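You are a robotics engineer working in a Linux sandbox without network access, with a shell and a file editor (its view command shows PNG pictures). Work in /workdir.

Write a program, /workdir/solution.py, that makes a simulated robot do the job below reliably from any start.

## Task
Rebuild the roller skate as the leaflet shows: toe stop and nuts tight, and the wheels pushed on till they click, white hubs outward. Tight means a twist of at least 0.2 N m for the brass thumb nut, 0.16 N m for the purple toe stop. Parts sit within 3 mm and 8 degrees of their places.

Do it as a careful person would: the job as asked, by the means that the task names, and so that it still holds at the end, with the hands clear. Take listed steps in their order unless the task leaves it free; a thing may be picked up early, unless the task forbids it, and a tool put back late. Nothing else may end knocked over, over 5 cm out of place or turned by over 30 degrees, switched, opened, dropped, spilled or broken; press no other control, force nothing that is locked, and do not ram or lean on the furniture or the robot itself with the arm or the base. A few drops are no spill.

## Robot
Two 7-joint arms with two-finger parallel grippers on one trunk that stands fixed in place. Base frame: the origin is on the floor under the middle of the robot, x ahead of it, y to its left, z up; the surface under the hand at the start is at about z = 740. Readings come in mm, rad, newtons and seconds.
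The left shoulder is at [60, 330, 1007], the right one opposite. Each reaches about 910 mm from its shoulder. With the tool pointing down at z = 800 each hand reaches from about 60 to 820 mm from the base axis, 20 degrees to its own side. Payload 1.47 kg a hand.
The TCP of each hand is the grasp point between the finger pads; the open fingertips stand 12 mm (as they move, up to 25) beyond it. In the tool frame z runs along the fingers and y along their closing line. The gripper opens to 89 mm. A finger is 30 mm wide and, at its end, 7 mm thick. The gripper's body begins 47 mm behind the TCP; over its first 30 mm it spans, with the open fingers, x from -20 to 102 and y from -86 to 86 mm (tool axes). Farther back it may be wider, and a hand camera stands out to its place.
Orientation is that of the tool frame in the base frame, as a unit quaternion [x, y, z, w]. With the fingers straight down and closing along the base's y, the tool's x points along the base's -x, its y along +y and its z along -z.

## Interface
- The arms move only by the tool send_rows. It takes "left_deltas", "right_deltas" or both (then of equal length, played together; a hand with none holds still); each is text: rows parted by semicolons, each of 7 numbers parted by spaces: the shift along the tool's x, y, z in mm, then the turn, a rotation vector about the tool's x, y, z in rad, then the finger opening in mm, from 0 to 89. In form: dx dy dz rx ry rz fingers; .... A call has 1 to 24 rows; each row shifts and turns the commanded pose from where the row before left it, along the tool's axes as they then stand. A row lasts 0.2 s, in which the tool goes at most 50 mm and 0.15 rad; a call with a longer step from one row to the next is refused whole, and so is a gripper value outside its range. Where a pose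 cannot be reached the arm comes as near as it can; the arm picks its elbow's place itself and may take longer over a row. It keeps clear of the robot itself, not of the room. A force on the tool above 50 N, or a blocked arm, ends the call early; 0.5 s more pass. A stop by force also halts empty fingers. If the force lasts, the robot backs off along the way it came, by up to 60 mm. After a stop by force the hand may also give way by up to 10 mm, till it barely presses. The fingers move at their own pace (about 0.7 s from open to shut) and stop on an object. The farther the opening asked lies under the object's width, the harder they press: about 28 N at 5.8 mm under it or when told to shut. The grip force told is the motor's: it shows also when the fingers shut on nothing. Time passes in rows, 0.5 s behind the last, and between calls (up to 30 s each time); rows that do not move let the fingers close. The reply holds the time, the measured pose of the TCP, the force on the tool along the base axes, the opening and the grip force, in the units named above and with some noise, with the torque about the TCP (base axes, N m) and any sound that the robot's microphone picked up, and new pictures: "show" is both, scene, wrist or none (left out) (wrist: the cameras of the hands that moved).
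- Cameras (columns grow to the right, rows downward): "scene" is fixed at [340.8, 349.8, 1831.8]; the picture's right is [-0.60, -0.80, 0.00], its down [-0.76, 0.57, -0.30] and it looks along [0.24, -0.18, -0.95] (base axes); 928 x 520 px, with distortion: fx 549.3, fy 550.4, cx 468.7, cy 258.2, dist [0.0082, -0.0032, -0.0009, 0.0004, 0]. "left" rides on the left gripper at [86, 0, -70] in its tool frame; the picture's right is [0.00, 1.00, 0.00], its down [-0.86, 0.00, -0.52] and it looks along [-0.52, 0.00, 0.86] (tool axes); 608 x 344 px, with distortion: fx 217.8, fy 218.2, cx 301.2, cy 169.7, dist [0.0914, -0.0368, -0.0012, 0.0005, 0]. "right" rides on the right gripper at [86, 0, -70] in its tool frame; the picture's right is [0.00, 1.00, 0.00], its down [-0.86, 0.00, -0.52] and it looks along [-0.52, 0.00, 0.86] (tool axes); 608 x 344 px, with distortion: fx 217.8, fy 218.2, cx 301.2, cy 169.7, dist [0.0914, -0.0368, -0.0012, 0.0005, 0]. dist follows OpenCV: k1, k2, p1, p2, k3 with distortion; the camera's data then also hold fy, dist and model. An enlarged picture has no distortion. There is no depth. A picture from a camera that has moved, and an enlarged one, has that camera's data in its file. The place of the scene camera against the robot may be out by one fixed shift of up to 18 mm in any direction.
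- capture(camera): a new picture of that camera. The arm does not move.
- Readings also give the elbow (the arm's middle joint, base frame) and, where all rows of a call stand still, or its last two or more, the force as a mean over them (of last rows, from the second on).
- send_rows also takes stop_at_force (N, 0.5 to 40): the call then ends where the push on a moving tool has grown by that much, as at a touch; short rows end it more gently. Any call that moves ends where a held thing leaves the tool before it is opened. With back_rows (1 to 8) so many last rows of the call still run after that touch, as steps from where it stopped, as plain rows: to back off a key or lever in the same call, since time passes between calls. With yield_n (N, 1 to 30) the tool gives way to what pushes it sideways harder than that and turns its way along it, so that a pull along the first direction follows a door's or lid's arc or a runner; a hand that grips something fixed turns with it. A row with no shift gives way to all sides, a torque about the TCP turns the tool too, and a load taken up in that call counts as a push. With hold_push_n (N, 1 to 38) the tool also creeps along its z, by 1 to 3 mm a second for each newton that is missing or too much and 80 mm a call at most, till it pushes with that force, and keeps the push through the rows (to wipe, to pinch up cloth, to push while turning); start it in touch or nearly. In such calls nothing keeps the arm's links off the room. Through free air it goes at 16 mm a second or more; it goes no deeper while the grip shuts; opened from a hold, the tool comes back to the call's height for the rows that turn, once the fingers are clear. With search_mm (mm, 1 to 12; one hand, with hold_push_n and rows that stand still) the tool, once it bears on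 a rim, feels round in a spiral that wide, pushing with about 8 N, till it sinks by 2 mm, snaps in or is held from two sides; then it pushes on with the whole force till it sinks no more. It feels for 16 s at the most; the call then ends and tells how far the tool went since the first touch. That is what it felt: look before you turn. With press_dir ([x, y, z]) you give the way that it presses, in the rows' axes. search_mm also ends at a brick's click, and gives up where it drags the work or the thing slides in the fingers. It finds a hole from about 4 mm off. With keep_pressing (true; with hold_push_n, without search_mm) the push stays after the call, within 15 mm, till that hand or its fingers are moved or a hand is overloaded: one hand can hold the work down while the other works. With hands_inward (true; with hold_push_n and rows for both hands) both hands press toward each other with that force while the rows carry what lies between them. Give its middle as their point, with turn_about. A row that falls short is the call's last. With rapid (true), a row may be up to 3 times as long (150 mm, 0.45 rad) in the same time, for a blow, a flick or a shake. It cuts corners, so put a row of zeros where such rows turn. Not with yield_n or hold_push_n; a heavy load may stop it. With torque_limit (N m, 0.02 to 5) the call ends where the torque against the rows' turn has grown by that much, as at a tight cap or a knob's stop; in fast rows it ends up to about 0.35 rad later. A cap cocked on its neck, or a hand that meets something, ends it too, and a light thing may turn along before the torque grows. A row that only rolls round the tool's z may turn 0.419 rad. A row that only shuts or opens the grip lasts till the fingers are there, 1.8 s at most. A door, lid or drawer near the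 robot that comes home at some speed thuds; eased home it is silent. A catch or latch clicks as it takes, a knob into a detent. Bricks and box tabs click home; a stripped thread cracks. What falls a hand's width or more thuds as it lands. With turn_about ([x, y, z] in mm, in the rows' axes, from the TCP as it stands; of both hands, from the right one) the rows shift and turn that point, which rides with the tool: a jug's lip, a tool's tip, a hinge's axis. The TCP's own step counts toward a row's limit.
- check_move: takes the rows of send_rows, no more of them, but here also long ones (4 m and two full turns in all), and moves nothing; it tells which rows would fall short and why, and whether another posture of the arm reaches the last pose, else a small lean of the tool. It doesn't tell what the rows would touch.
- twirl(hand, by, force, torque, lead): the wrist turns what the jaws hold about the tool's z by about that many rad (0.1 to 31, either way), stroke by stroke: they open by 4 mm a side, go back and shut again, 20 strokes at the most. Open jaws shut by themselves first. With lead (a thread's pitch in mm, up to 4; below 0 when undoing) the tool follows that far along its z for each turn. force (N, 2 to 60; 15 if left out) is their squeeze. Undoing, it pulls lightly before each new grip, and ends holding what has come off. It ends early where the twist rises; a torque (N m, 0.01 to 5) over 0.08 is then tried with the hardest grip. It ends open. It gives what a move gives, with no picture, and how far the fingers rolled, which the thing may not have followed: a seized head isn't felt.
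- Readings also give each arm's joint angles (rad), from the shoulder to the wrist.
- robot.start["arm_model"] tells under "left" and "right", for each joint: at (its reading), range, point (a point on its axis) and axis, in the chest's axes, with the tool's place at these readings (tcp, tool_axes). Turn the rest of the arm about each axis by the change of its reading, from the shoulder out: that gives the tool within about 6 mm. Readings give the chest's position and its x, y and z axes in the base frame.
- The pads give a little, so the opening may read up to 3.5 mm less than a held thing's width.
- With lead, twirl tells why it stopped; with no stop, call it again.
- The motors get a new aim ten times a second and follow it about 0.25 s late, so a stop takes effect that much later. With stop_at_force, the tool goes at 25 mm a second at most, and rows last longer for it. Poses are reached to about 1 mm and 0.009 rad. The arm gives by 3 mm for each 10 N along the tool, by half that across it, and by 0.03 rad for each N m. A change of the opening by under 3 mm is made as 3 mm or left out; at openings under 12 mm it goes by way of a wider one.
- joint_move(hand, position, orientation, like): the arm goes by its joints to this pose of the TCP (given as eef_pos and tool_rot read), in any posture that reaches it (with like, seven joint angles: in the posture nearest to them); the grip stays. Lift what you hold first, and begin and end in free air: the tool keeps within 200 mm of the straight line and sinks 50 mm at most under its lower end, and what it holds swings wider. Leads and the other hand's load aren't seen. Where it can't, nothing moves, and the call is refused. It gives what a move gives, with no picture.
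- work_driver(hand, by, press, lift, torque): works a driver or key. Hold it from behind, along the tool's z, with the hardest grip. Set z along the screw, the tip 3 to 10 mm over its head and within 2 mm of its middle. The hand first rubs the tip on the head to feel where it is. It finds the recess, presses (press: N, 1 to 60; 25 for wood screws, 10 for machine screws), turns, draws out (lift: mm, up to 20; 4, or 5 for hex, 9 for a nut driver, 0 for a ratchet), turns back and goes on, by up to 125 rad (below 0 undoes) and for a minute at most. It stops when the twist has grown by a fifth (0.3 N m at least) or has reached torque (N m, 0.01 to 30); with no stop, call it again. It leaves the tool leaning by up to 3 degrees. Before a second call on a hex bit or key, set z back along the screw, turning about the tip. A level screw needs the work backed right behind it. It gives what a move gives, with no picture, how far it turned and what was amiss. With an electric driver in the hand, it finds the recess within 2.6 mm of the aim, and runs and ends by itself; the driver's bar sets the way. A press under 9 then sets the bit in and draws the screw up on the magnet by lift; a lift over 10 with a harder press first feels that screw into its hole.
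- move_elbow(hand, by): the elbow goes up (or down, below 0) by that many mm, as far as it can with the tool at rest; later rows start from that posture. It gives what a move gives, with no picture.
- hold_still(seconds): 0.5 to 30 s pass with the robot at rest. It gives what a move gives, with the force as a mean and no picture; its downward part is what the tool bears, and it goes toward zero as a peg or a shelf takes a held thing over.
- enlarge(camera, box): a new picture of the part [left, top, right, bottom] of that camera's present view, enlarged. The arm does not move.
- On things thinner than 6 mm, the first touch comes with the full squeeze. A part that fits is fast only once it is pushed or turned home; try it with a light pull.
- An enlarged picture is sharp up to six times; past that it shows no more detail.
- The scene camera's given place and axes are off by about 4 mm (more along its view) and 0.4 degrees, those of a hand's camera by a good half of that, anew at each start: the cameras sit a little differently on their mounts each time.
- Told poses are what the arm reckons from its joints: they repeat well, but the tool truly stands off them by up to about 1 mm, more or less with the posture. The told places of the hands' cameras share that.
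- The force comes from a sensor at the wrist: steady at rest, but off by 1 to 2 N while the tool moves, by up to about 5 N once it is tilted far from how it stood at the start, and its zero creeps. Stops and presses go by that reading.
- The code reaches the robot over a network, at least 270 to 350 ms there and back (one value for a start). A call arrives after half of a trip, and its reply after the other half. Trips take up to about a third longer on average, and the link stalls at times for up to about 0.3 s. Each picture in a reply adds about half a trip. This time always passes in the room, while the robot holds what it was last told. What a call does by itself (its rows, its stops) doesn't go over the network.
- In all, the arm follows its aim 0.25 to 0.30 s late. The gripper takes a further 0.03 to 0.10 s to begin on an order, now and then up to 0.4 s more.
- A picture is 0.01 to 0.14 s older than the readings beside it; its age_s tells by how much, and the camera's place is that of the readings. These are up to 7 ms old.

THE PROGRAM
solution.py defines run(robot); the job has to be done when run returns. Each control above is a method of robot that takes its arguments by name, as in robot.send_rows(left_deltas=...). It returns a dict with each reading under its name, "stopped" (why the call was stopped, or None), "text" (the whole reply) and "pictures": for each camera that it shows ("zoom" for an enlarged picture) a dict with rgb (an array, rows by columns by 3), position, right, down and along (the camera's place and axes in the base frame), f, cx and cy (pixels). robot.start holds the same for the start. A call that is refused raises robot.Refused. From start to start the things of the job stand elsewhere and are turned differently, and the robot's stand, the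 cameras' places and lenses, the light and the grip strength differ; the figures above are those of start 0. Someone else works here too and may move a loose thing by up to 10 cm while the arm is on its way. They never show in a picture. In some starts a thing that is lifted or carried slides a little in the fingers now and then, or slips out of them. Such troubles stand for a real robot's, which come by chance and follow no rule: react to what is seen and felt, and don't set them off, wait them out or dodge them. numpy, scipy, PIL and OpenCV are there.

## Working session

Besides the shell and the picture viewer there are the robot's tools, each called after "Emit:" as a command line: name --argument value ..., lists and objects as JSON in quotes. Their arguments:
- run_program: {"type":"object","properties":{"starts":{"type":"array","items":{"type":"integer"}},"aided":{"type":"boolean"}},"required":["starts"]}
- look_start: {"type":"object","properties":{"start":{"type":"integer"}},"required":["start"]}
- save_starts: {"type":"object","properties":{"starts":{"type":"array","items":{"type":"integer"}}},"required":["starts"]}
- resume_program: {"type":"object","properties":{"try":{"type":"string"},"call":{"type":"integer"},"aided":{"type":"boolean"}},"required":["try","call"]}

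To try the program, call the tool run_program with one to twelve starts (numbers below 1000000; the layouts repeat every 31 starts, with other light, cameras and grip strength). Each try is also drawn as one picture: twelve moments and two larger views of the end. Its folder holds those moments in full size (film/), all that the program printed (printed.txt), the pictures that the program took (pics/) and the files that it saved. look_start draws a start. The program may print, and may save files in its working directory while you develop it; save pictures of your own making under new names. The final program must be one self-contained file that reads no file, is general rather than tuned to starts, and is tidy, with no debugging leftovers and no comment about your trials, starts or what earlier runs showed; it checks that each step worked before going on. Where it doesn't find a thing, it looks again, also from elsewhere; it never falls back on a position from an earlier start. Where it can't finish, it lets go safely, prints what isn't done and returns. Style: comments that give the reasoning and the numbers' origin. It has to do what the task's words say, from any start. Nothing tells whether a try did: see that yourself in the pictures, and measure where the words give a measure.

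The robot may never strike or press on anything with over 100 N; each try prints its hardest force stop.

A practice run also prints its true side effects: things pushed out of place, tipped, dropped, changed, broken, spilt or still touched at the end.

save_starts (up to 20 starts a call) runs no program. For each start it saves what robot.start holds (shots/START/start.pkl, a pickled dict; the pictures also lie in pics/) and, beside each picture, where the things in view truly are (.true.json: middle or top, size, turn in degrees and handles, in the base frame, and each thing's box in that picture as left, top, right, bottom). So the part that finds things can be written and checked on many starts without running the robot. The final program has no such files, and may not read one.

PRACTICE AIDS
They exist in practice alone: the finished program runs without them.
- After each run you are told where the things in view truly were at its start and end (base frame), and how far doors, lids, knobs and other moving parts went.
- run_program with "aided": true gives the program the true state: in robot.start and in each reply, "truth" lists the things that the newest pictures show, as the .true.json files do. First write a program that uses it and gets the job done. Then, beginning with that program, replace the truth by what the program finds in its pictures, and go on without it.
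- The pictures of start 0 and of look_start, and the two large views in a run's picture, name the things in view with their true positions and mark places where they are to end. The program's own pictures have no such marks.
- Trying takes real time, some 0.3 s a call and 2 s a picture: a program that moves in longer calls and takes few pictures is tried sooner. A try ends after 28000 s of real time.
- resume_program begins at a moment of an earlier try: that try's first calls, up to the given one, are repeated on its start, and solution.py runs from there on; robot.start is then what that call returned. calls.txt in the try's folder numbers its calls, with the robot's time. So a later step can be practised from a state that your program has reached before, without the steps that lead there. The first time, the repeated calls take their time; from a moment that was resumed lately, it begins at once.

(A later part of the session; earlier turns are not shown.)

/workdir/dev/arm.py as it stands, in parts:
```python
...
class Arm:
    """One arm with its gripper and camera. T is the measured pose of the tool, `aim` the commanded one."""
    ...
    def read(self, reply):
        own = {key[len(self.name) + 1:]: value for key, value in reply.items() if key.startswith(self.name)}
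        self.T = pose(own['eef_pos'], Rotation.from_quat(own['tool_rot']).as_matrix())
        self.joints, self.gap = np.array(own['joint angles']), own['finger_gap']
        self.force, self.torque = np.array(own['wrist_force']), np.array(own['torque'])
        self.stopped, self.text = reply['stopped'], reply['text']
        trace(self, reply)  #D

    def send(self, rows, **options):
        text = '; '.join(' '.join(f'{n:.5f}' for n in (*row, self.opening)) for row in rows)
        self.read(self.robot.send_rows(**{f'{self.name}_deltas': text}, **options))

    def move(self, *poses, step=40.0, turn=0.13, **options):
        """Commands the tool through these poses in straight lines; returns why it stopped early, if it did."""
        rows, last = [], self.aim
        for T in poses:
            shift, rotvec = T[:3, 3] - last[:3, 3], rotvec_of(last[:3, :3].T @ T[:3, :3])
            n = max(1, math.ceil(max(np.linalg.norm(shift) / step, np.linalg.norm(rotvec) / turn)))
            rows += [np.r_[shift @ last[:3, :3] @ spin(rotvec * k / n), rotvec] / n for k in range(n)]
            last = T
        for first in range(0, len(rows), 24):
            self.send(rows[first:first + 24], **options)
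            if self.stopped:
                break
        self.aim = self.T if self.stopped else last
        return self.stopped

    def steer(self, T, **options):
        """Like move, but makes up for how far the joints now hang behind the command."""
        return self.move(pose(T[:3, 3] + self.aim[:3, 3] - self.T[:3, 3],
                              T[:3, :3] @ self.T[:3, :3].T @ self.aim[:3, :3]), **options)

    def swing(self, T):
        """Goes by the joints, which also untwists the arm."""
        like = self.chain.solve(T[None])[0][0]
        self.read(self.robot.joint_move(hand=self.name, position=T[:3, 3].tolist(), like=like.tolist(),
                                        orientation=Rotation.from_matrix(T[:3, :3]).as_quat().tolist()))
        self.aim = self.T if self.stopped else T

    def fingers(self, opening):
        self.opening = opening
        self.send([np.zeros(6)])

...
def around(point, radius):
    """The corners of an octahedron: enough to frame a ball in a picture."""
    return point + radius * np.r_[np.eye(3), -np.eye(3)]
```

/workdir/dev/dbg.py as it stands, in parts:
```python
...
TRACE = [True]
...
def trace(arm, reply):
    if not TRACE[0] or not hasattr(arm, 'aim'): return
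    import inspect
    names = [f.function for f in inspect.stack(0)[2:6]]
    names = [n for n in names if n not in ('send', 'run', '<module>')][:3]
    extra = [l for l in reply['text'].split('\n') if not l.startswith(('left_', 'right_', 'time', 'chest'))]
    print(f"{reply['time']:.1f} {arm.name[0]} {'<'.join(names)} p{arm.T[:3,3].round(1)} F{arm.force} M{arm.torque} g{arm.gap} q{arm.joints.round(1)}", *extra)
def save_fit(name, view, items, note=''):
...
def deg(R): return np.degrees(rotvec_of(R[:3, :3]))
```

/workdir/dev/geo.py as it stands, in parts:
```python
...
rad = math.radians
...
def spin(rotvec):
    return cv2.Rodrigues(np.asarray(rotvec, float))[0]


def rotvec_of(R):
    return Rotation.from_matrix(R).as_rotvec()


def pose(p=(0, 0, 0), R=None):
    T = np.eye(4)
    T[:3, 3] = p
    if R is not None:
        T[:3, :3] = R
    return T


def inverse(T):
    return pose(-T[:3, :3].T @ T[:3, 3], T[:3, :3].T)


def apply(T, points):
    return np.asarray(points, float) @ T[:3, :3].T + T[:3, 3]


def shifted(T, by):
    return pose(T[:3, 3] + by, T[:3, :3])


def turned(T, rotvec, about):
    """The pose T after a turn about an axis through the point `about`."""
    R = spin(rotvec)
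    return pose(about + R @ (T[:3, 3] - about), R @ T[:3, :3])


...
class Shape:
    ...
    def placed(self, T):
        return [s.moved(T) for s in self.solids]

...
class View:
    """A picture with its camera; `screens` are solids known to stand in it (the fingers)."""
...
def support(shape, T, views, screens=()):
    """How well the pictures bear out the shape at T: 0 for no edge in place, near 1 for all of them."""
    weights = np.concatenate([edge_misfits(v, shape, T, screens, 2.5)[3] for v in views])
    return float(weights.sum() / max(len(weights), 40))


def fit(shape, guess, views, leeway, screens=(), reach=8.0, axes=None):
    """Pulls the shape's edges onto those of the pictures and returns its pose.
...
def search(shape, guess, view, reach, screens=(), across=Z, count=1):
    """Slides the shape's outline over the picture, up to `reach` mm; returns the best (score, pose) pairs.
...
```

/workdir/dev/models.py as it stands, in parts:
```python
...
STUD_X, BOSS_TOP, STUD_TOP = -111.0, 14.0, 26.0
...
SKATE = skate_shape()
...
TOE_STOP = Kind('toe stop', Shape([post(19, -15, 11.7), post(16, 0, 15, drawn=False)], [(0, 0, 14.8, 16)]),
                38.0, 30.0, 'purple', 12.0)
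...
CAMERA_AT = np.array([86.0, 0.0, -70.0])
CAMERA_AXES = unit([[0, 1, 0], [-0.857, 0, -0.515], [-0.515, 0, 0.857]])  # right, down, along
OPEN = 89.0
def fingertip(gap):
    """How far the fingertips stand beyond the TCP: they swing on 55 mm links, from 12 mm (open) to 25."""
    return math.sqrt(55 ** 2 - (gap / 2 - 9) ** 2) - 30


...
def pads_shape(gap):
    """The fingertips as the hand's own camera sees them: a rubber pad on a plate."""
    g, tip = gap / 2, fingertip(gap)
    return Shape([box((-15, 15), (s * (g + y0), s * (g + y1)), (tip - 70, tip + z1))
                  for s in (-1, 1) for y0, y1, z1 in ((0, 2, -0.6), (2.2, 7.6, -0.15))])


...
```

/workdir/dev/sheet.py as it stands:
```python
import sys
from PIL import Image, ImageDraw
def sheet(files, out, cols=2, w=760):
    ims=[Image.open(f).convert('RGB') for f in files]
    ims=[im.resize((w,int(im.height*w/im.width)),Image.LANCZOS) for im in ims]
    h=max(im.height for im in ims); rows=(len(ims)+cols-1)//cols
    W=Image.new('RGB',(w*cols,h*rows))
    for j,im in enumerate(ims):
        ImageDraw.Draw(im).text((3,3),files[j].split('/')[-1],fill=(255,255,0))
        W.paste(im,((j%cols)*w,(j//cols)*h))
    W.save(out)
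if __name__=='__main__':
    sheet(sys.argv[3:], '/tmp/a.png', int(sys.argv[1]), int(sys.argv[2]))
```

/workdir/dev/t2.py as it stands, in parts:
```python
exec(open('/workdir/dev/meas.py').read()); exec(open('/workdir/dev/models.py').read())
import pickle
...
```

View /tmp/a.png

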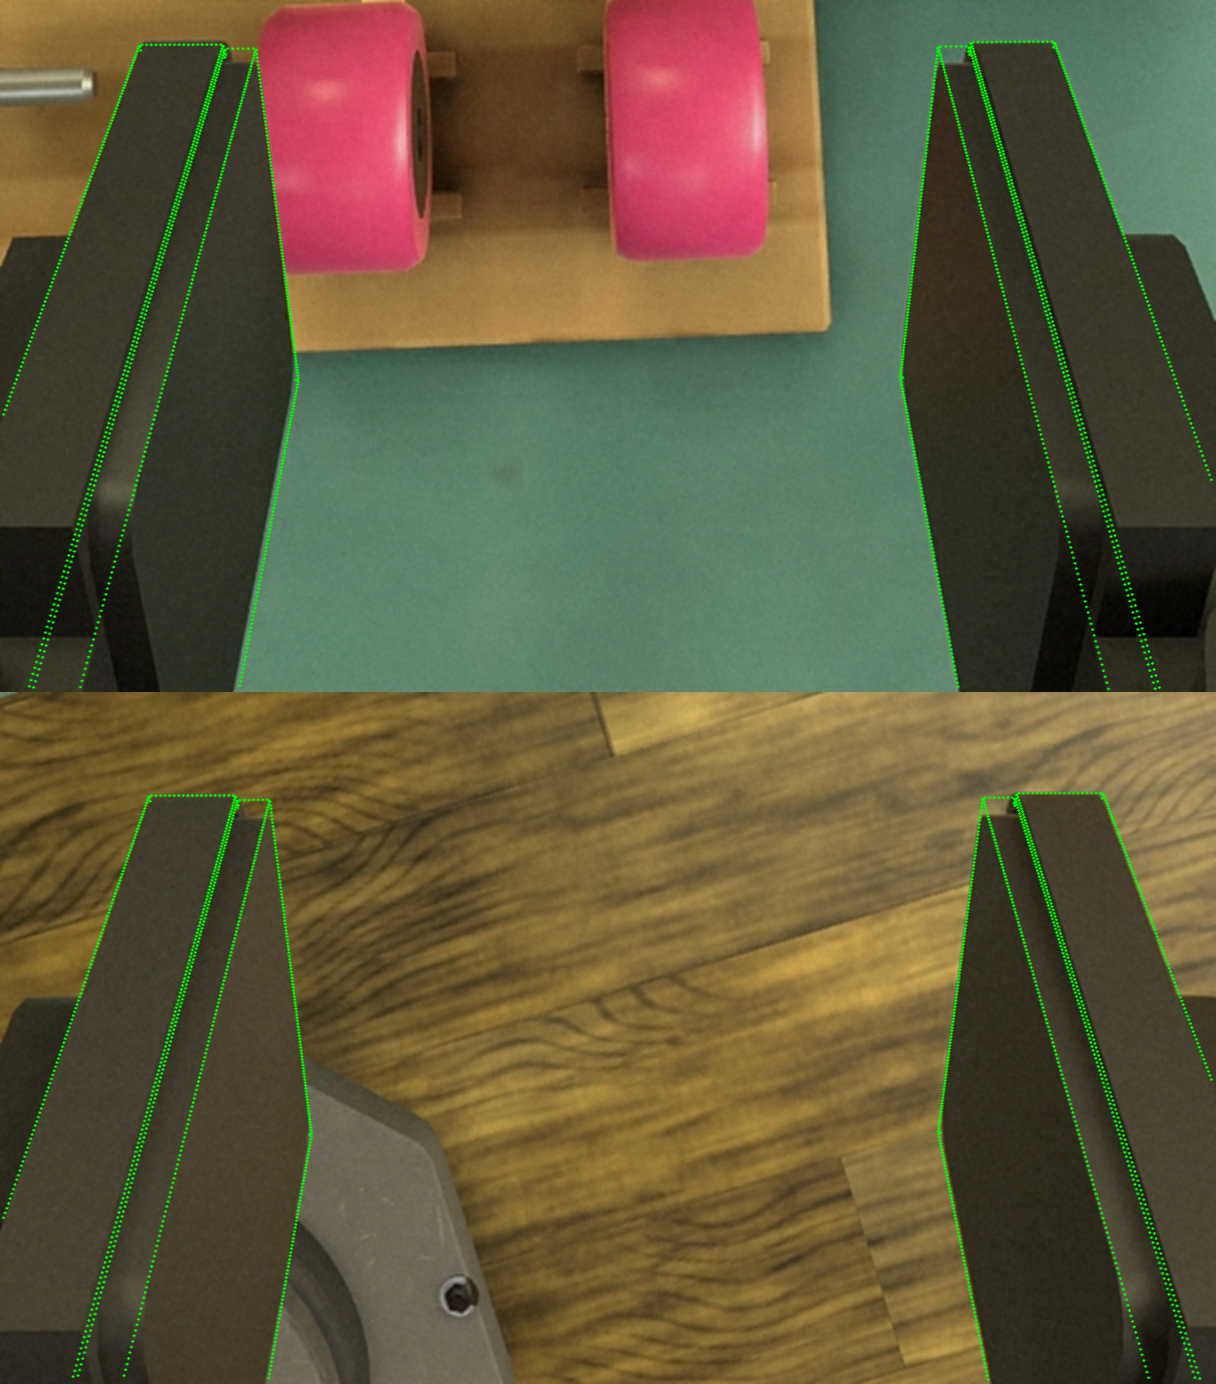

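```bash
cd /workdir/dev; python3 - <<'E'
s=open('models.py').read()
s=s.replace("((0, 2, -0.6), (2.2, 7.6, -0.15))","((0, 2, -2.3), (2.2, 7.6, -0.15))")
open('models.py','w').write(s)
s=open('arm.py').read()
s=s.replace("""            last = T
        for first""","""            last = T
        if np.linalg.norm(rows[-1][:3]) > 12 or np.linalg.norm(rows[-1][3:]) > 0.05 and not options:
            rows += [np.zeros(6)] * 2  # after a fast row the arm needs 0.9 s to come to rest
        for first""")
open('arm.py','w').write(s)
s=open('dbg.py').read()
s=s.replace("if not l.startswith(('left_', 'right_', 'time', 'chest'))]","if not l.startswith(('left_', 'right_', 'time', 'chest', 'left joints allow', 'right joints allow'))]")
s=s.replace(" q{arm.joints.round(1)}"," q{' '.join('%.1f' % v for v in arm.joints)}")
open('dbg.py','w').write(s)
E
cat > ex.py <<'E'


def tilted(azimuth, tilt):
    return spin(azimuth * Z) @ np.diag([1.0, -1, -1]) @ spin(tilt * Y)

def ring_grip(kind, tilt, corner):
    R = tilted(0, tilt)
    return pose((0, 0, corner - kind.height / 2) - R @ (-15 * min(1, tilt / 0.5), 0, fingertip(kind.width)), R)

def calibrate(arm):
    arm.fingers(44)
    shape = pads_shape(arm.gap)
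    pts = apply(arm.T, [(x, y, fingertip(arm.gap) + z) for x in (-19, 19) for y in (-35, 35) for z in (-20, 5)])
    view = arm.look(pts); view.screens = []
    fits = [fit(shape, search(shape, shifted(arm.T, d * view.axes[2]), view, 7, across=view.axes[2])[0][1], [view], [3, 3, 3, 1e-4, 1e-4, 1e-4], reach=10) for d in (-6, -3, 0, 3, 6)]
    T = max(fits, key=lambda T: support(shape, T, [view]))
    arm.camera_error = arm.camera_error - (T[:3, 3] - arm.T[:3, 3]) @ arm.T[:3, :3]
    print('calib', arm.name, support(shape, T, [view]), arm.camera_error)
    save_fit('pads', view, [(shape, T)])

def mount(arm, view):
    return 'mount', (view.eye - arm.T[:3, 3]) @ arm.T[:3, :3] - arm.camera_error

def locate(arm, kind, guess, reach, lee=(3, 3, 3, 1e-3, 1e-3, 1e-4), size=None):
    view = arm.look(around(guess[:3, 3], (size or kind.width / 2) + reach))
    sc, T = search(kind.shape, guess, view, reach)[0]
    T = fit(kind.shape, T, [view], lee)
    print('locate', kind.name, round(sc, 2), round(support(kind.shape, T, [view]), 2), T[:3, 3], deg(T), *mount(arm, view))
    save_fit(kind.name, view, [(kind.shape, T)])
    return T

def park(arm):
    s = 1 if arm.name == 'left' else -1
    arm.swing(pose((450, s * 450, 1100), tilted(0.3 * s, 0.5)))

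def pick_ring(arm, kind, at, tilt, corner, az0):
    G = ring_grip(kind, tilt, corner)
    P = pose(at, spin(az0 * Z))
    arm.opening = kind.width + 22
    arm.swing(shifted(P @ G, (1020 - at[2]) * Z))
    arm.move(shifted(P @ G, (kind.height + 15) * Z))
    T = locate(arm, kind, P, 10)
    P = pose(np.r_[T[:2, 3], at[2]], P[:3, :3])
    arm.steer(P @ G, stop_at_force=5)
    print('err', arm.T[:3, 3] - (P @ G)[:3, 3])
    arm.fingers(0)
    return inverse(G)

def set_on(arm, kind, held, skate, x, top_z, seat, az1, ahead=24):
    top = apply(skate, (x, 0, top_z))
    Q = pose(top + (kind.height / 2 + 10) * Z, spin(az1 * Z))
    look = shifted(Q @ inverse(held), ahead * Q[:3, 0])
    arm.move(shifted(arm.aim, 15 * Z), shifted(arm.aim, (1010 - arm.aim[2, 3]) * Z), shifted(look, (1010 - look[2, 3]) * Z), look)
    view = arm.look(np.r_[around((arm.T @ held)[:3, 3], kind.width / 2 + 6), around(top, 12), around(top - 30 * Z, 15)])
    T = fit(kind.shape, arm.T @ held, [view], (2, 2, 2, .05, .05, .05), reach=14)
    S = search(SKATE, skate, view, 4, kind.shape.placed(T))[0][1]
    S = fit(SKATE, S, [view], (2, 2, 2, 1e-3, 1e-3, 0.01), kind.shape.placed(T))
    print('held moved', (inverse(arm.T @ held) @ T)[:3, 3], deg(inverse(arm.T @ held) @ T), round(support(kind.shape, T, [view]), 2), 'pin', apply(S, (x, 0, top_z)), round(support(SKATE, S, [view], kind.shape.placed(T)), 2), *mount(arm, view))
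    save_fit('held', view, [(kind.shape, T), (SKATE, S, kind.shape.placed(T))])
    held = inverse(arm.T) @ pose(T[:3, 3], (arm.T @ held)[:3, :3])
    top = apply(S, (x, 0, top_z))
    def at_height(h):
        return pose(top + (kind.height / 2 + h) * Z, Q[:3, :3]) @ inverse(held)
    arm.steer(at_height(9), step=11); print('err', (arm.T @ held)[:3, 3] - top - (kind.height / 2 + 9) * Z)
    arm.steer(at_height(4)); print('err', (arm.T @ held)[:3, 3] - top - (kind.height / 2 + 4) * Z)
    for k in range(3):
        arm.steer(at_height(seat - top_z - 4), stop_at_force=4 + 2 * k)
        b = (inverse(S) @ arm.T @ held)[:3, 3] - kind.height / 2 * Z
        print('bottom at', b)
        if b[2] < seat + 3: break
    return held, S

def strokes(arm, kind, held, S, x, az1, a0, a1, n, limit, pitch=2.0):
    c = (arm.T @ held)[:3, 3]
    az = az1
    for k in range(n):
        T0 = arm.aim
        m = math.ceil((az - a1) / 0.13)
        path = [shifted(turned(T0, (a1 - az) * i / m * Z, c), (pitch * (a1 - az) * i / m / 2 / math.pi - (1.0 if k == 0 else 0)) * Z) for i in range(1, m + 1)]
        stop = arm.move(*path, turn=0.14, torque_limit=limit)
        print('stroke', k, 'bottom', (inverse(S) @ arm.T @ held)[:3, 3] - kind.height / 2 * Z, 'aim-T', arm.aim[:3, 3] - arm.T[:3, 3], 'Mz', arm.torque[2] + np.cross(arm.T[:3, 3] - c, arm.force)[2])
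        if stop: break
        arm.fingers(kind.width + 9)
        T0 = arm.aim; m = math.ceil((a0 - a1) / 0.13)
        arm.move(*[turned(T0, (a0 - a1) * i / m * Z, c) for i in range(1, m + 1)], turn=0.14)
        if k < 2: save_fit('open', arm.look(around(c, kind.width * .8)), [(kind.shape, arm.T @ held)])
        arm.fingers(0)
        az = a0
E
cat > e5.py <<'E'

def run(robot):
    left, right = Arm(robot, 'left'), Arm(robot, 'right')
    park(right); park(left)
    calibrate(left); calibrate(right)
    r = robot.enlarge(camera='left', box=[200, 100, 400, 213]); print(list(r), r['text'])
    skate = pose((717.6, 109.4, 900.3))
    held = pick_ring(left, TOE_STOP, (528, -20, 755.5), rad(20), 8, -0.6)
    held, S = set_on(left, TOE_STOP, held, skate, STUD_X, STUD_TOP, STUD_TOP - 1, 1.3, ahead=-30)
    strokes(left, TOE_STOP, held, S, STUD_X, 1.3, 1.3, -1.7, 14, 0.25)
    left.send([np.zeros(6)] * 3)
    left.fingers(60)
    left.move(shifted(left.aim, 100 * Z))
E
cat geo.py models.py arm.py dbg.py ex.py e5.py > ../solution.py
```

```text
(no output)
```

Emit:
run_program --starts '[0]' --aided true

```text
start 0: the program ran to its end; ended at 175 s after 64 calls; force stops 0; side effects: none; picture: runs/008_start0/film.png
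truly, at the start (base frame, mm): steel washer middle [690.0, 341.0, 760.0], turned -88.0 degrees; orange cushion middle [688.0, 396.0, 756.0], turned -88.0 degrees; blue cushion middle [686.0, 451.0, 755.0], turned -88.0 degrees; steel washer middle [684.0, 506.0, 760.0], turned -88.0 degrees; skate truck middle [580.0, 515.0, 773.0], turned 2.0 degrees; steel washer middle [753.0, -40.0, 760.0], turned -90.0 degrees; orange cushion middle [753.0, -95.0, 756.0], turned -90.0 degrees; blue cushion middle [753.0, -150.0, 755.0], turned -90.0 degrees; steel washer middle [754.0, -205.0, 760.0], turned -90.0 degrees; skate truck middle [650.0, -219.0, 773.0], turned 0.0 degrees; pink wheel middle [585.0, 334.0, 780.0], turned -65.0 degrees; pink wheel middle [583.0, 402.0, 780.0], turned -65.0 degrees; brass thumb nut middle [682.0, 564.0, 755.0], turned -88.0 degrees; pink wheel middle [648.0, -38.0, 780.0], turned -112.0 degrees; pink wheel middle [648.0, -106.0, 780.0], turned -112.0 degrees; brass thumb nut middle [754.0, -263.0, 755.0], turned -90.0 degrees
truly, at the end (base frame, mm): steel washer middle [690.0, 341.0, 760.0], turned -88.0 degrees; orange cushion middle [688.0, 396.0, 756.0], turned -88.0 degrees; blue cushion middle [686.0, 451.0, 755.0], turned -88.0 degrees; steel washer middle [684.0, 506.0, 760.0], turned -88.0 degrees; skate truck middle [580.0, 515.0, 773.0], turned 2.0 degrees; steel washer middle [753.0, -40.0, 760.0], turned -90.0 degrees; orange cushion middle [753.0, -95.0, 756.0], turned -90.0 degrees; blue cushion middle [753.0, -150.0, 755.0], turned -90.0 degrees; steel washer middle [754.0, -205.0, 760.0], turned -90.0 degrees; skate truck middle [650.0, -219.0, 773.0], turned 0.0 degrees; pink wheel middle [585.0, 334.0, 780.0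], turned -65.0 degrees; pink wheel middle [583.0, 402.0, 780.0], turned -65.0 degrees; brass thumb nut middle [682.0, 564.0, 755.0], turned -88.0 degrees; pink wheel middle [648.0, -38.0, 780.0], turned -112.0 degrees; pink wheel middle [648.0, -106.0, 780.0], turned -112.0 degrees; brass thumb nut middle [754.0, -263.0, 755.0], turned -90.0 degrees
.75 -0.94 -5.63] Mz -8.965257876654098
124.7 l fingers<strokes p[606.7 107.5 955.2] F[0.2 0.2 0.3] M[-0.01  0.02 -0.01] g46.8 q-0.1 0.4 0.4 1.6 0.2 1.1 -1.5
130.5 l move<strokes p[610.3 111.1 955.5] F[ 0.1 -0.1  0.3] M[0.01 0.02 0.01] g46.8 q0.6 0.5 -0.1 1.4 -0.3 1.3 1.9
131.9 l move<strokes p[610.1 110.9 955.4] F[0.4 0.2 0.2] M[-0.03  0.05  0.01] g46.8 q0.6 0.5 -0.1 1.4 -0.3 1.3 1.9
133.8 l fingers<strokes p[607.6 111.6 955.7] F[-6.2  0.9  2. ] M[0.08 0.21 0.01] g38.0 q0.6 0.5 -0.1 1.4 -0.3 1.3 1.9
139.6 l move<strokes p[606.7 108.  955.4] F[-9.8  4.8  2.5] M[ 0.11 -0.35  0.04] g38.0 q-0.1 0.4 0.4 1.6 0.2 1.1 -1.5
stroke 6 bottom [-110.41    1.04   20.39] aim-T [-0.75 -1.44 -6.78] Mz -7.326235348481706
141.3 l fingers<strokes p[606.6 108.1 955.4] F[0.1 0.1 0.2] M[-0.01  0.01 -0.01] g46.8 q-0.1 0.4 0.4 1.6 0.2 1.1 -1.5
147.0 l move<strokes p[610.7 111.6 955.7] F[0.  0.2 0.3] M[-0.04  0.01  0.  ] g46.8 q0.6 0.5 -0.1 1.4 -0.3 1.3 1.9
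148.4 l move<strokes p[611.  111.3 955.6] F[ 0.2 -0.3  0.1] M[0.03 0.03 0.01] g46.8 q0.6 0.5 -0.1 1.4 -0.3 1.3 1.9
150.0 l fingers<strokes p[607.9 111.9 956.3] F[-9.   2.8  3.1] M[-0.03 -0.04  0.  ] g37.6 q0.6 0.5 -0.1 1.4 -0.3 1.3 1.9
155.7 l move<strokes p[606.9 107.5 955.6] F[-10.4   3.9   3.2] M[ 0.23 -0.01  0.03] g37.6 q-0.1 0.4 0.4 1.6 0.2 1.1 -1.5
stroke 7 bottom [-110.25    0.6    20.6 ] aim-T [-0.95 -0.94 -7.94] Mz -12.615100269264277
157.4 l fingers<strokes p[606.8 107.6 955.7] F[0.1 0.1 0.4] M[ 0.    0.01 -0.02] g47.2 q-0.1 0.4 0.4 1.6 0.2 1.1 -1.5
163.2 l move<strokes p[611.8 110.6 955.8] F[0.6 0.2 0.4] M[-0.04  0.06  0.01] g47.2 q0.6 0.5 -0.1 1.4 -0.3 1.3 1.9
164.7 l move<strokes p[611.3 111.1 955.7] F[0.2 0.1 0.2] M[-0.02  0.03  0.  ] g47.2 q0.6 0.5 -0.1 1.4 -0.3 1.3 1.9
166.4 l fingers<strokes p[608.1 111.9 956.4] F[-9.3  2.3  3.7] M[ 0.06  0.14 -0.02] g37.6 q0.6 0.5 -0.1 1.4 -0.3 1.3 1.9
169.4 l move<strokes p[609.7 110.4 955.9] F[-1.   1.5  1.1] M[-0.29 -0.01 -0.29] g37.6 q0.4 0.2 0.1 1.9 -0.3 0.8 0.8 stopped in row 10 (left hand): the torque grew by the amount asked; the commanded pose is now the measured one
stroke 8 bottom [-110.33    0.69   20.9 ] aim-T [0. 0. 0.] Mz 6.203464879357077
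171.0 l _run_code p[609.7 110.4 955.9] F[0.2 1.9 0.2] M[-0.32 -0.01 -0.31] g37.6 q0.4 0.2 0.1 1.9 -0.3 0.8 0.8
172.6 l fingers p[610.2 110.2 956.3] F[0.  0.1 0. ] M[-0.02  0.   -0.01] g60.4 q0.4 0.2 0.0 1.9 -0.3 0.8 0.9
174.6 l move p[ 609.5  109.9 1056.4] F[0.2 0.  0.2] M[-0.01  0.04  0.  ] g60.4 q0.4 0.2 0.1 1.7 -0.3 1.0 0.8
```

```bash
cd /workdir; cut -c1-230 runs/008_start0/printed.txt | grep -v "move<strokes.*g4[67]" | head -48;  python3 dev/sheet.py 3 608 runs/008_start0/f00[3-6]*.jpg
```

```text
3.9 r swing<park p[ 449.7 -450.  1100.5] F[-0.3 -0.3  0.2] M[ 0.04 -0.01  0.  ] g88.8 q-0.3 -0.6 0.0 2.4 0.0 0.9 -0.0
8.0 l swing<park p[ 449.9  450.5 1099.9] F[0.  0.1 0.3] M[-0.02  0.02  0.  ] g88.8 q-0.3 -0.6 0.0 2.4 0.0 0.9 -0.0
9.6 l fingers<calibrate p[ 450.3  449.9 1100.2] F[-0.1  0.   0.2] M[ 0.   -0.01  0.  ] g44.0 q-0.3 -0.6 0.0 2.4 0.0 0.9 -0.0
calib left 0.49353767440867957 [-1.02  0.63 -3.24]
12.5 r fingers<calibrate p[ 450.  -450.  1100.4] F[-0.3 -0.3  0.2] M[0.03 0.   0.  ] g44.4 q-0.3 -0.6 0.0 2.4 0.0 0.9 -0.0
calib right 0.5377989995451703 [ 0.59 -0.39  2.32]
['stopped', 'text', '3.09 times; it has an f, cx and cy of its own', 'truth', 'pictures'] 3.09 times; it has an f, cx and cy of its own
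16.5 l swing<pick_ring p[ 528.7  -22.6 1038.8] F[-0.1 -0.2  0.2] M[0.02 0.   0.  ] g44.0 q0.5 0.1 0.2 1.8 -0.1 0.9 0.1
19.1 l move<pick_ring p[529.3 -20.7 819.3] F[-0.1  0.1  0.3] M[-0.01  0.01 -0.01] g60.0 q0.5 0.4 0.1 2.1 -0.2 0.3 0.2
locate toe stop 0.63 0.67 [527.78 -20.05 756.8 ] [  0.02   0.   -34.38] mount [ 86.28   0.58 -70.18]
23.1 l move<steer<pick_ring p[529.1 -21.1 775.1] F[-0.2  0.1  0.4] M[ 0.   -0.01  0.  ] g60.0 q0.6 0.5 0.1 2.1 -0.2 0.2 0.2
err [-0.01 -0.14  0.39]
24.6 l fingers<pick_ring p[529.2 -21.2 775.3] F[-0.2  0.1  0.3] M[ 0.01 -0.01  0.  ] g38.0 q0.6 0.5 0.1 2.1 -0.2 0.2 0.2
30.5 l move<set_on p[598.4  81.9 970.6] F[ 0.2 -0.2 -0.3] M[0.04 0.04 0.01] g38.0 q0.6 0.5 -0.1 1.4 -0.3 1.4 1.9
31.7 l move<set_on p[598.4  82.  970.3] F[ 0.2  0.1 -0.1] M[-0.03  0.03  0.  ] g38.0 q0.6 0.5 -0.1 1.4 -0.3 1.4 1.9
held moved [-0.95  0.12  0.37] [ 0.25  0.6  -0.  ] 0.57 pin [606.5  109.4  927.16] 0.62 mount [ 85.01   0.22 -70.32]
34.2 l move<steer<set_on p[607.1 111.9 970.1] F[ 0.   0.  -0.2] M[-0.01  0.01  0.  ] g38.0 q0.6 0.5 -0.1 1.4 -0.3 1.3 1.9
err [-0.14 -0.02  0.12]
35.3 l move<steer<set_on p[608.2 111.  965.8] F[ 0.1  0.3 -0.1] M[-0.05  0.02 -0.01] g38.0 q0.6 0.5 -0.1 1.4 -0.3 1.3 1.9
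err [ 0.88 -0.83  0.81]
37.0 l move<steer<set_on p[607.1 111.2 956.3] F[0.3 0.1 0.3] M[-0.07  0.   -0.03] g38.0 q0.6 0.5 -0.1 1.4 -0.3 1.3 1.9 stopped in row 1 (left hand): the force on the tool changed by as much as was asked; the commanded pose now lie
bottom at [-111.14   -0.48   21.28]
42.7 l move<strokes p[606.6 108.4 955.7] F[ 2.5  3.1 -1. ] M[0.03 0.02 0.02] g38.0 q-0.1 0.4 0.4 1.6 0.2 1.1 -1.5
stroke 0 bottom [-110.54    1.36   20.68] aim-T [-0.65 -1.84 -1.35] Mz 2.0665407802274287
44.0 l fingers<strokes p[606.1 107.4 956. ] F[0.2 0.  0. ] M[ 0.    0.03 -0.02] g46.8 q-0.1 0.4 0.4 1.6 0.2 1.1 -1.5
53.0 l fingers<strokes p[607.4 111.5 955.5] F[ 0.7 -0.1  0.2] M[-0.01  0.05  0.01] g37.6 q0.6 0.5 -0.1 1.4 -0.3 1.3 1.9
58.8 l move<strokes p[606.6 108.1 955.1] F[-0.8  2.5  0. ] M[0.   0.02 0.  ] g37.6 q-0.1 0.4 0.4 1.6 0.2 1.1 -1.5
stroke 1 bottom [-110.53    1.09   20.09] aim-T [-0.65 -1.54 -1.71] Mz -0.051101983783564786
60.2 l fingers<strokes p[606.8 107.4 955.8] F[0.5 0.4 0.1] M[-0.04  0.07 -0.03] g46.8 q-0.1 0.4 0.4 1.6 0.2 1.1 -1.5
69.3 l fingers<strokes p[607.4 112.1 955.7] F[-0.7  0.4  0.7] M[0.01 0.09 0.  ] g37.2 q0.6 0.5 -0.1 1.5 -0.3 1.3 1.9
75.1 l move<strokes p[606.6 107.6 955.1] F[-1.9  2.   0.4] M[-0.03  0.05  0.  ] g37.2 q-0.1 0.4 0.4 1.6 0.2 1.1 -1.5
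stroke 2 bottom [-110.49    0.59   20.09] aim-T [-0.65 -1.04 -2.66] Mz -2.0228068798533227
76.4 l fingers<strokes p[607. 107. 956.] F[0.  0.3 0.2] M[-0.02  0.01 -0.01] g47.2 q-0.1 0.4 0.4 1.6 0.2 1.1 -1.5
84.8 l fingers<strokes p[607.5 111.8 955.4] F[-2.   0.9  1.1] M[-0.03  0.09  0.02] g38.0 q0.6 0.5 -0.1 1.4 -0.3 1.3 1.9
90.6 l move<strokes p[606.8 107.7 955.3] F[-4.8  1.9  1. ] M[-0.01 -0.07  0.03] g38.0 q-0.1 0.4 0.4 1.6 0.2 1.1 -1.5
stroke 3 bottom [-110.31    0.69   20.29] aim-T [-0.85 -1.14 -3.82] Mz -4.982036577142715
92.3 l fingers<strokes p[606.8 107.7 955.4] F[ 0.3 -0.1  0.3] M[ 0.03  0.03 -0.02] g46.4 q-0.1 0.4 0.4 1.6 0.2 1.1 -1.5
101.2 l fingers<strokes p[607.7 111.9 955.3] F[-2.3  1.4  1.2] M[-0.05  0.05  0.04] g37.6 q0.6 0.5 -0.1 1.4 -0.3 1.3 1.9
107.0 l move<strokes p[606.8 107.6 954.8] F[-7.   2.6  1.2] M[ 0.02 -0.17  0.02] g37.6 q-0.1 0.4 0.4 1.6 0.2 1.1 -1.5
stroke 4 bottom [-110.31    0.59   19.79] aim-T [-0.85 -1.04 -4.27] Mz -8.064666068018953
108.8 l fingers<strokes p[606.8 107.7 954.9] F[ 0.  -0.1  0.3] M[0.03 0.   0.  ] g46.8 q-0.1 0.4 0.4 1.6 0.2 1.1 -1.5
117.2 l fingers<strokes p[607.8 111.9 955.4] F[-6.6  2.1  1.7] M[-0.03 -0.01  0.01] g37.6 q0.6 0.5 -0.1 1.4 -0.3 1.3 1.9
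123.0 l move<strokes p[606.7 107.5 955.2] F[-6.9  2.3  1.9] M[-0.07 -0.16  0.04] g37.6 q-0.1 0.4 0.4 1.6 0.2 1.1 -1.5
stroke 5 bottom [-110.43    0.52   20.19] aim-T [-0.75 -0.94 -5.63] Mz -8.965257876654098
124.7 l fingers<strokes p[606.7 107.5 955.2] F[0.2 0.2 0.3] M[-0.01  0.02 -0.01] g46.8 q-0.1 0.4 0.4 1.6 0.2 1.1 -1.5
133.8 l fingers<strokes p[607.6 111.6 955.7] F[-6.2  0.9  2. ] M[0.08 0.21 0.01] g38.0 q0.6 0.5 -0.1 1.4 -0.3 1.3 1.9
139.6 l move<strokes p[606.7 108.  955.4] F[-9.8  4.8  2.5] M[ 0.11 -0.35  0.04] g38.0 q-0.1 0.4 0.4 1.6 0.2 1.1 -1.5
stroke 6 bottom [-110.41    1.04   20.39] aim-T [-0.75 -1.44 -6.78] Mz -7.326235348481706
```

View /tmp/a.png

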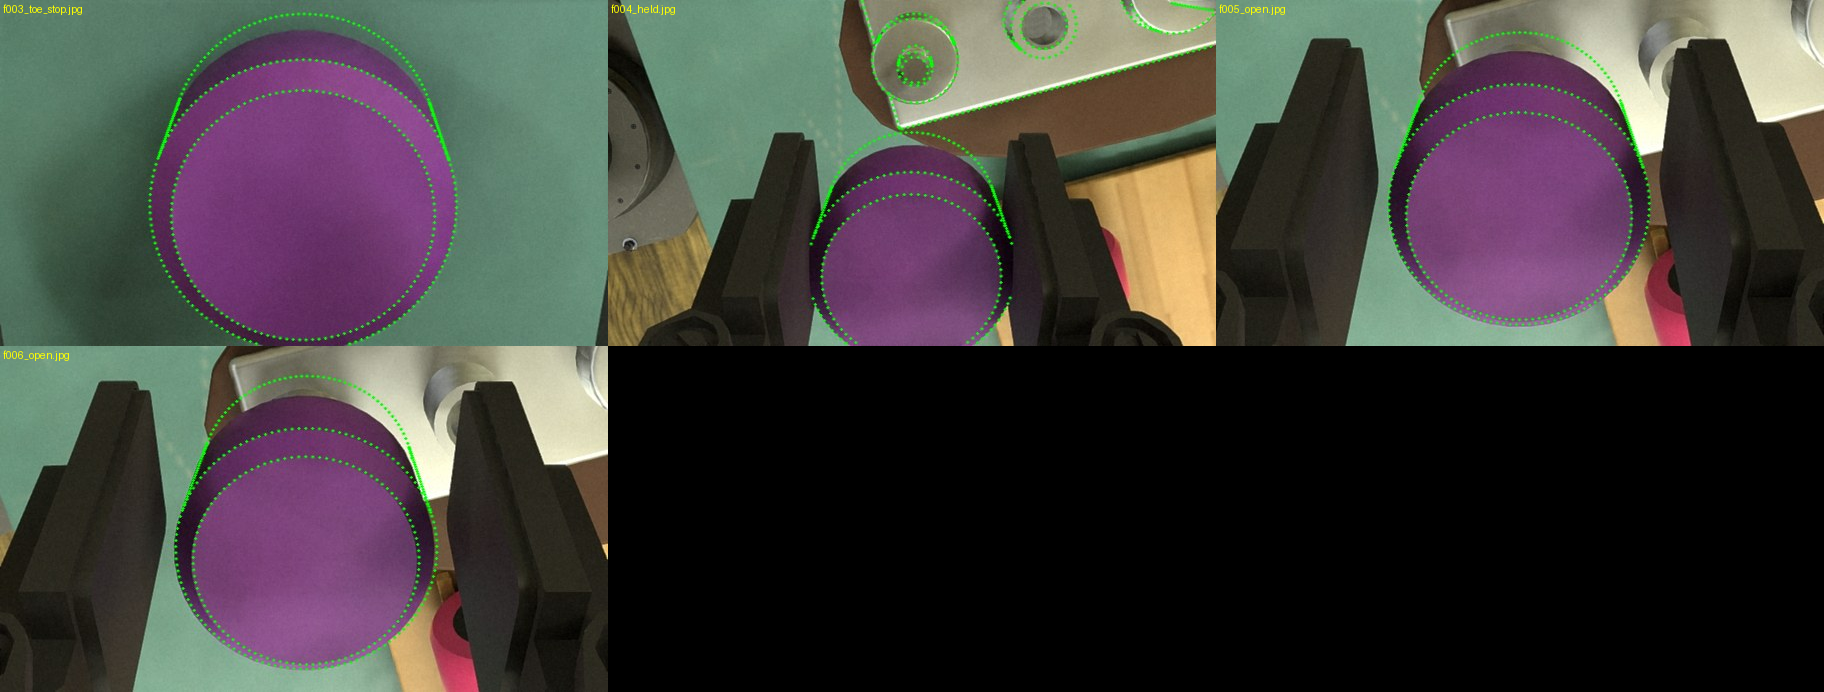

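```bash
cd /workdir; cat > dev/t3.py <<'E'
exec(open('/workdir/dev/meas.py').read()); exec(open('/workdir/dev/models.py').read())
import pickle
def campose(p): return pose(p['position'],spin(rotvec_of(np.c_[p['right'],p['down'],p['along']])))
for h in ('left','right'):
    L=[]
    for i in range(20):
        st=pickle.load(open(f'/workdir/shots/{i}/start.pkl','rb'))
        T0=pose(st[h+'_eef_pos'],Rotation.from_quat(st[h+'_tool_rot']).as_matrix()); M=inverse(T0)@campose(st['pictures'][h])
        p=st['pictures'][h]; L.append(np.r_[M[:3,3],math.degrees(math.atan2(-M[0,2],M[2,2])),np.degrees(M[1,2]),np.degrees(M[0,0]),p['f'],p['cx'],p['cy']])
    print(np.mean(L,0),np.std(L,0))
E
python3 dev/t3.py
cat > dev/e6.py <<'E'

def run(robot):
    TRACE[0] = False
    left = Arm(robot, 'left')
    park(left)
    for row, n in (((0,0,.04,0,0,0), 4), ((0,0,.14,0,0,0), 3), ((0,0,.26,0,0,0), 2), ((0,0,0,0,0,.0004), 3), ((0,0,0,0,0,.0014), 3), ((0,0,0,0,0,.014), 1)):
        T = left.T
        for _ in range(n): left.send([row] * 24)
        D = inverse(T) @ left.T
        print(np.array(row) * 24 * n * (1,1,1,1000,1000,1000), D[:3, 3], rotvec_of(D[:3, :3]) * 1000)
    for _ in range(6):
        left.send([np.zeros(6)]); print(left.T[:3, 3], left.gap)
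    r = robot.capture(camera='left'); print(list(r))
    r = robot.send_rows(left_deltas='0 0 0 0 0 0 89', show='wrist'); print(list(r), r['pictures'].keys())
E
cd dev; cat geo.py models.py arm.py dbg.py ex.py e6.py > ../solution.py
```

```text
[ 85.75   0.07 -70.02  31.13  -0.01  -0.01 217.8  301.2  169.7 ] [0.52 0.43 0.16 0.06 0.06 0.07 0.   0.   0.  ]
[ 85.6    0.07 -70.09  31.13  -0.01  -0.01 217.8  301.2  169.7 ] [0.34 0.34 0.14 0.06 0.04 0.04 0.   0.   0.  ]
```

Emit:
run_program --starts '[0]' --aided true

```text
start 0: the program ran to its end; ended at 105 s after 25 calls; force stops 0; side effects: none; picture: runs/009_start0/film.png
truly, at the start (base frame, mm): steel washer middle [690.0, 341.0, 760.0], turned -88.0 degrees; orange cushion middle [688.0, 396.0, 756.0], turned -88.0 degrees; blue cushion middle [686.0, 451.0, 755.0], turned -88.0 degrees; steel washer middle [684.0, 506.0, 760.0], turned -88.0 degrees; skate truck middle [580.0, 515.0, 773.0], turned 2.0 degrees; steel washer middle [753.0, -40.0, 760.0], turned -90.0 degrees; orange cushion middle [753.0, -95.0, 756.0], turned -90.0 degrees; blue cushion middle [753.0, -150.0, 755.0], turned -90.0 degrees; steel washer middle [754.0, -205.0, 760.0], turned -90.0 degrees; skate truck middle [650.0, -219.0, 773.0], turned 0.0 degrees; pink wheel middle [585.0, 334.0, 780.0], turned -65.0 degrees; pink wheel middle [583.0, 402.0, 780.0], turned -65.0 degrees; brass thumb nut middle [682.0, 564.0, 755.0], turned -88.0 degrees; pink wheel middle [648.0, -38.0, 780.0], turned -112.0 degrees; pink wheel middle [648.0, -106.0, 780.0], turned -112.0 degrees; brass thumb nut middle [754.0, -263.0, 755.0], turned -90.0 degrees
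truly, at the end (base frame, mm): steel washer middle [690.0, 341.0, 760.0], turned -88.0 degrees; orange cushion middle [688.0, 396.0, 756.0], turned -88.0 degrees; blue cushion middle [686.0, 451.0, 755.0], turned -88.0 degrees; steel washer middle [684.0, 506.0, 760.0], turned -88.0 degrees; skate truck middle [580.0, 515.0, 773.0], turned 2.0 degrees; steel washer middle [753.0, -40.0, 760.0], turned -90.0 degrees; orange cushion middle [753.0, -95.0, 756.0], turned -90.0 degrees; blue cushion middle [753.0, -150.0, 755.0], turned -90.0 degrees; steel washer middle [754.0, -205.0, 760.0], turned -90.0 degrees; skate truck middle [650.0, -219.0, 773.0], turned 0.0 degrees; pink wheel middle [585.0, 334.0, 780.0], turned -65.0 degrees; pink wheel middle [583.0, 402.0, 780.0], turned -65.0 degrees; brass thumb nut middle [682.0, 564.0, 755.0], turned -88.0 degrees; pink wheel middle [648.0, -38.0, 780.0], turned -112.0 degrees; pink wheel middle [648.0, -106.0, 780.0], turned -112.0 degrees; brass thumb nut middle [754.0, -263.0, 755.0], turned -90.0 degrees
[0.   0.   3.84 0.   0.   0.  ] [ 0.19 -0.   -0.35] [-1.42 -0.36 -2.41]
[ 0.    0.   10.08  0.    0.    0.  ] [-0.08 -0.25  7.03] [0. 0. 0.]
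[ 0.    0.   12.48  0.    0.    0.  ] [ 0.73 -0.16 13.98] [0. 0. 0.]
[ 0.   0.   0.   0.   0.  28.8] [-0.23 -0.03  0.22] [-0.56 -7.28 22.93]
[  0.    0.    0.    0.    0.  100.8] [-0.04 -0.03 -0.13] [ 2.81  9.31 99.97]
[  0.   0.   0.   0.   0. 336.] [0.16 0.03 0.77] [  3.33  -5.64 340.33]
[ 460.2  453.5 1080.8] 88.8
[ 460.2  453.5 1080.8] 88.8
[ 460.2  453.5 1080.8] 88.8
[ 460.2  453.5 1080.8] 88.8
[ 460.2  453.5 1080.8] 88.8
[ 460.2  453.5 1080.8] 88.8
['stopped', 'text', 'taken', 'truth', 'pictures']
['stopped', 'text', 'time', 'left_eef_pos', 'left_tool_rot', 'left_wrist_force', 'left_mean force', 'left_torque', 'left_finger_gap', 'left_finger_force', 'left_joint angles', 'left_elbow', 'right_eef_pos', 'right_tool_rot', 'right_wrist_force', 'right_mean force', 'right_torque', 'right_finger_gap', 'right_finger_force', 'right_joint angles', 'right_elbow', "left joints allow a turn about the tool's z of", 'chest position', 'chest axes', 'truth', 'pictures'] dict_keys(['left'])
```

```bash
cd /workdir; cat > dev/t4.py <<'E'
exec(open('/workdir/dev/meas.py').read()); exec(open('/workdir/dev/models.py').read())
import pickle
Q=[];A=[]
for i in range(20):
    st=pickle.load(open(f'/workdir/shots/{i}/start.pkl','rb'))
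    for h in ('left','right'):
        Q+=list(st[h+'_joint angles']); A+=list(st['arm_model'][h]['at'])
        if i<3: print(np.array(st[h+'_eef_pos'])-np.array(st['chest position'])-st['arm_model'][h]['tcp'], (np.array(st[h+'_joint angles'])-st['arm_model'][h]['at'])*1000, st['arm_model'][h]['at'])
for name,Q in (('q',np.array(Q)),('at',np.array(A))):
    steps=np.linspace(.00105,.004,300000); s=np.array([abs(np.exp(2j*np.pi*Q/d).mean()) for d in steps]); k=s.argmax(); print(name,steps[k],s[k])
E
python3 dev/t4.py
```

```text
[ 0.2 -0.1  0. ] [-0.19 -0.32 -0.49  0.29  0.12 -0.22 -0.06] [-1.19381, -0.64368, 0.78749, 1.91271, 0.44488, 1.70222, 2.68606]
[-0.1  0.1 -0.1] [ 0.27  0.76  0.33  0.2   0.18  0.26 -0.4 ] [0.15673, 0.15324, 0.42167, 1.4118, -0.06318, 1.59174, -2.5686]
[0.1 0.  0.1] [-1.05  0.25  0.48  0.41 -0.31  0.24  0.64] [1.17705, -0.63425, -0.45448, 1.97659, -0.26669, 1.74376, -2.38464]
[-0.1  0.   0.1] [-0.08 -0.56 -0.3  -0.14 -1.18  0.1   0.54] [0.94108, -0.32044, -0.2707, 1.94814, -0.08482, 1.5029, -2.45254]
[ 0.2  0.  -0.2] [-0.7  -0.04 -0.22 -0.26  1.14 -0.99 -0.88] [1.4947, -0.76096, -0.69778, 1.81026, -0.49114, 1.91899, -2.37312]
[ 0.   0.  -0.1] [-0.56 -0.46  0.56 -0.16 -0.08  0.6   0.48] [0.61156, -0.16354, 0.05044, 1.64916, 0.00908, 1.6544, -2.47348]
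q 0.0023416519721732405 0.556557340020185
at 0.0028158562195207317 0.18537262344149866
```

```bash
cd /workdir/dev; python3 - <<'E'
s=open('arm.py').read()
a=s.index("    def move(self"); b=s.index("    def steer(self")
s=s[:a]+'''    def move(self, *poses, step=40.0, turn=0.13, **options):
        """Commands the tool through these poses in straight lines; returns why it stopped early, if it did."""
        rows, aim = [], self.aim
        for first, last in zip((aim,) + poses, poses):
            shift, rotvec = last[:3, 3] - first[:3, 3], rotvec_of(last[:3, :3] @ first[:3, :3].T)
            n = max(1, math.ceil(max(np.linalg.norm(shift) / step, np.linalg.norm(rotvec) / turn)))
            for k in range(1, n + 1):
                row = inverse(aim) @ pose(first[:3, 3] + shift * k / n, spin(rotvec * k / n) @ first[:3, :3])
                # The robot rounds rows to 0.1 mm; rounding here lets the next row make up for it.
                rows.append(np.r_[row[:3, 3].round(1), rotvec_of(row[:3, :3]).round(4)])
                aim = aim @ pose(rows[-1][:3], spin(rows[-1][3:]))
        if np.linalg.norm(rows[-1][:3]) > 12 and not options:
            rows += [np.zeros(6)] * 2  # after a fast row the arm needs 0.9 s to come to rest
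        for first in range(0, len(rows), 24):
            self.send(rows[first:first + 24], **options)
            if self.stopped:
                break
        self.aim = self.T if self.stopped else aim
        return self.stopped

'''+s[b:]
s=s.replace("f'{n:.5f}'","f'{n:.4f}'")
open('arm.py','w').write(s)
E
cat > e6.py <<'E'

def run(robot):
    TRACE[0] = False
    left = Arm(robot, 'left')
    left.swing(pose((700, 200, 1050), tilted(-0.3, 0.7)))
    rng = np.random.default_rng(1)
    for d in [(0,0,-30), (-24,0,0), (0,0,-5), (0,0,-5), (0,0,-5), (0,0,0), (0.4,0,0), (0.4,0,0), (0.4,0,0), (0.4,0,0), (0,0.4,0), (0,0.4,0), (0,0.4,0), (0,.4,0), (0,0,-5), (0,0,0), (0, 30, 0), (0,0,-5)]:
        left.move(shifted(left.aim, np.array(d)))
        v = View(robot.capture(camera='left')['pictures']['left'])
        R = v.axes.T @ CAMERA_AXES
        print(d, 'told', left.T[:3, 3] - left.aim[:3, 3], (deg(left.T @ inverse(left.aim)) * 17.45).round(1), 'cam', v.eye - R @ (85.7, 0, -70.05) - left.aim[:3, 3], (rotvec_of(R @ left.aim[:3, :3].T) * 1000).round(1))
E
sed -i 's/unit(\[\[0, 1, 0\], \[-0.857, 0, -0.515\], \[-0.515, 0, 0.857\]\])/unit([[0, 1, 0], [-0.856, 0, -0.517], [-0.517, 0, 0.856]])/' models.py
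cat geo.py models.py arm.py dbg.py ex.py e6.py > ../solution.py
```

```text
(no output)
```

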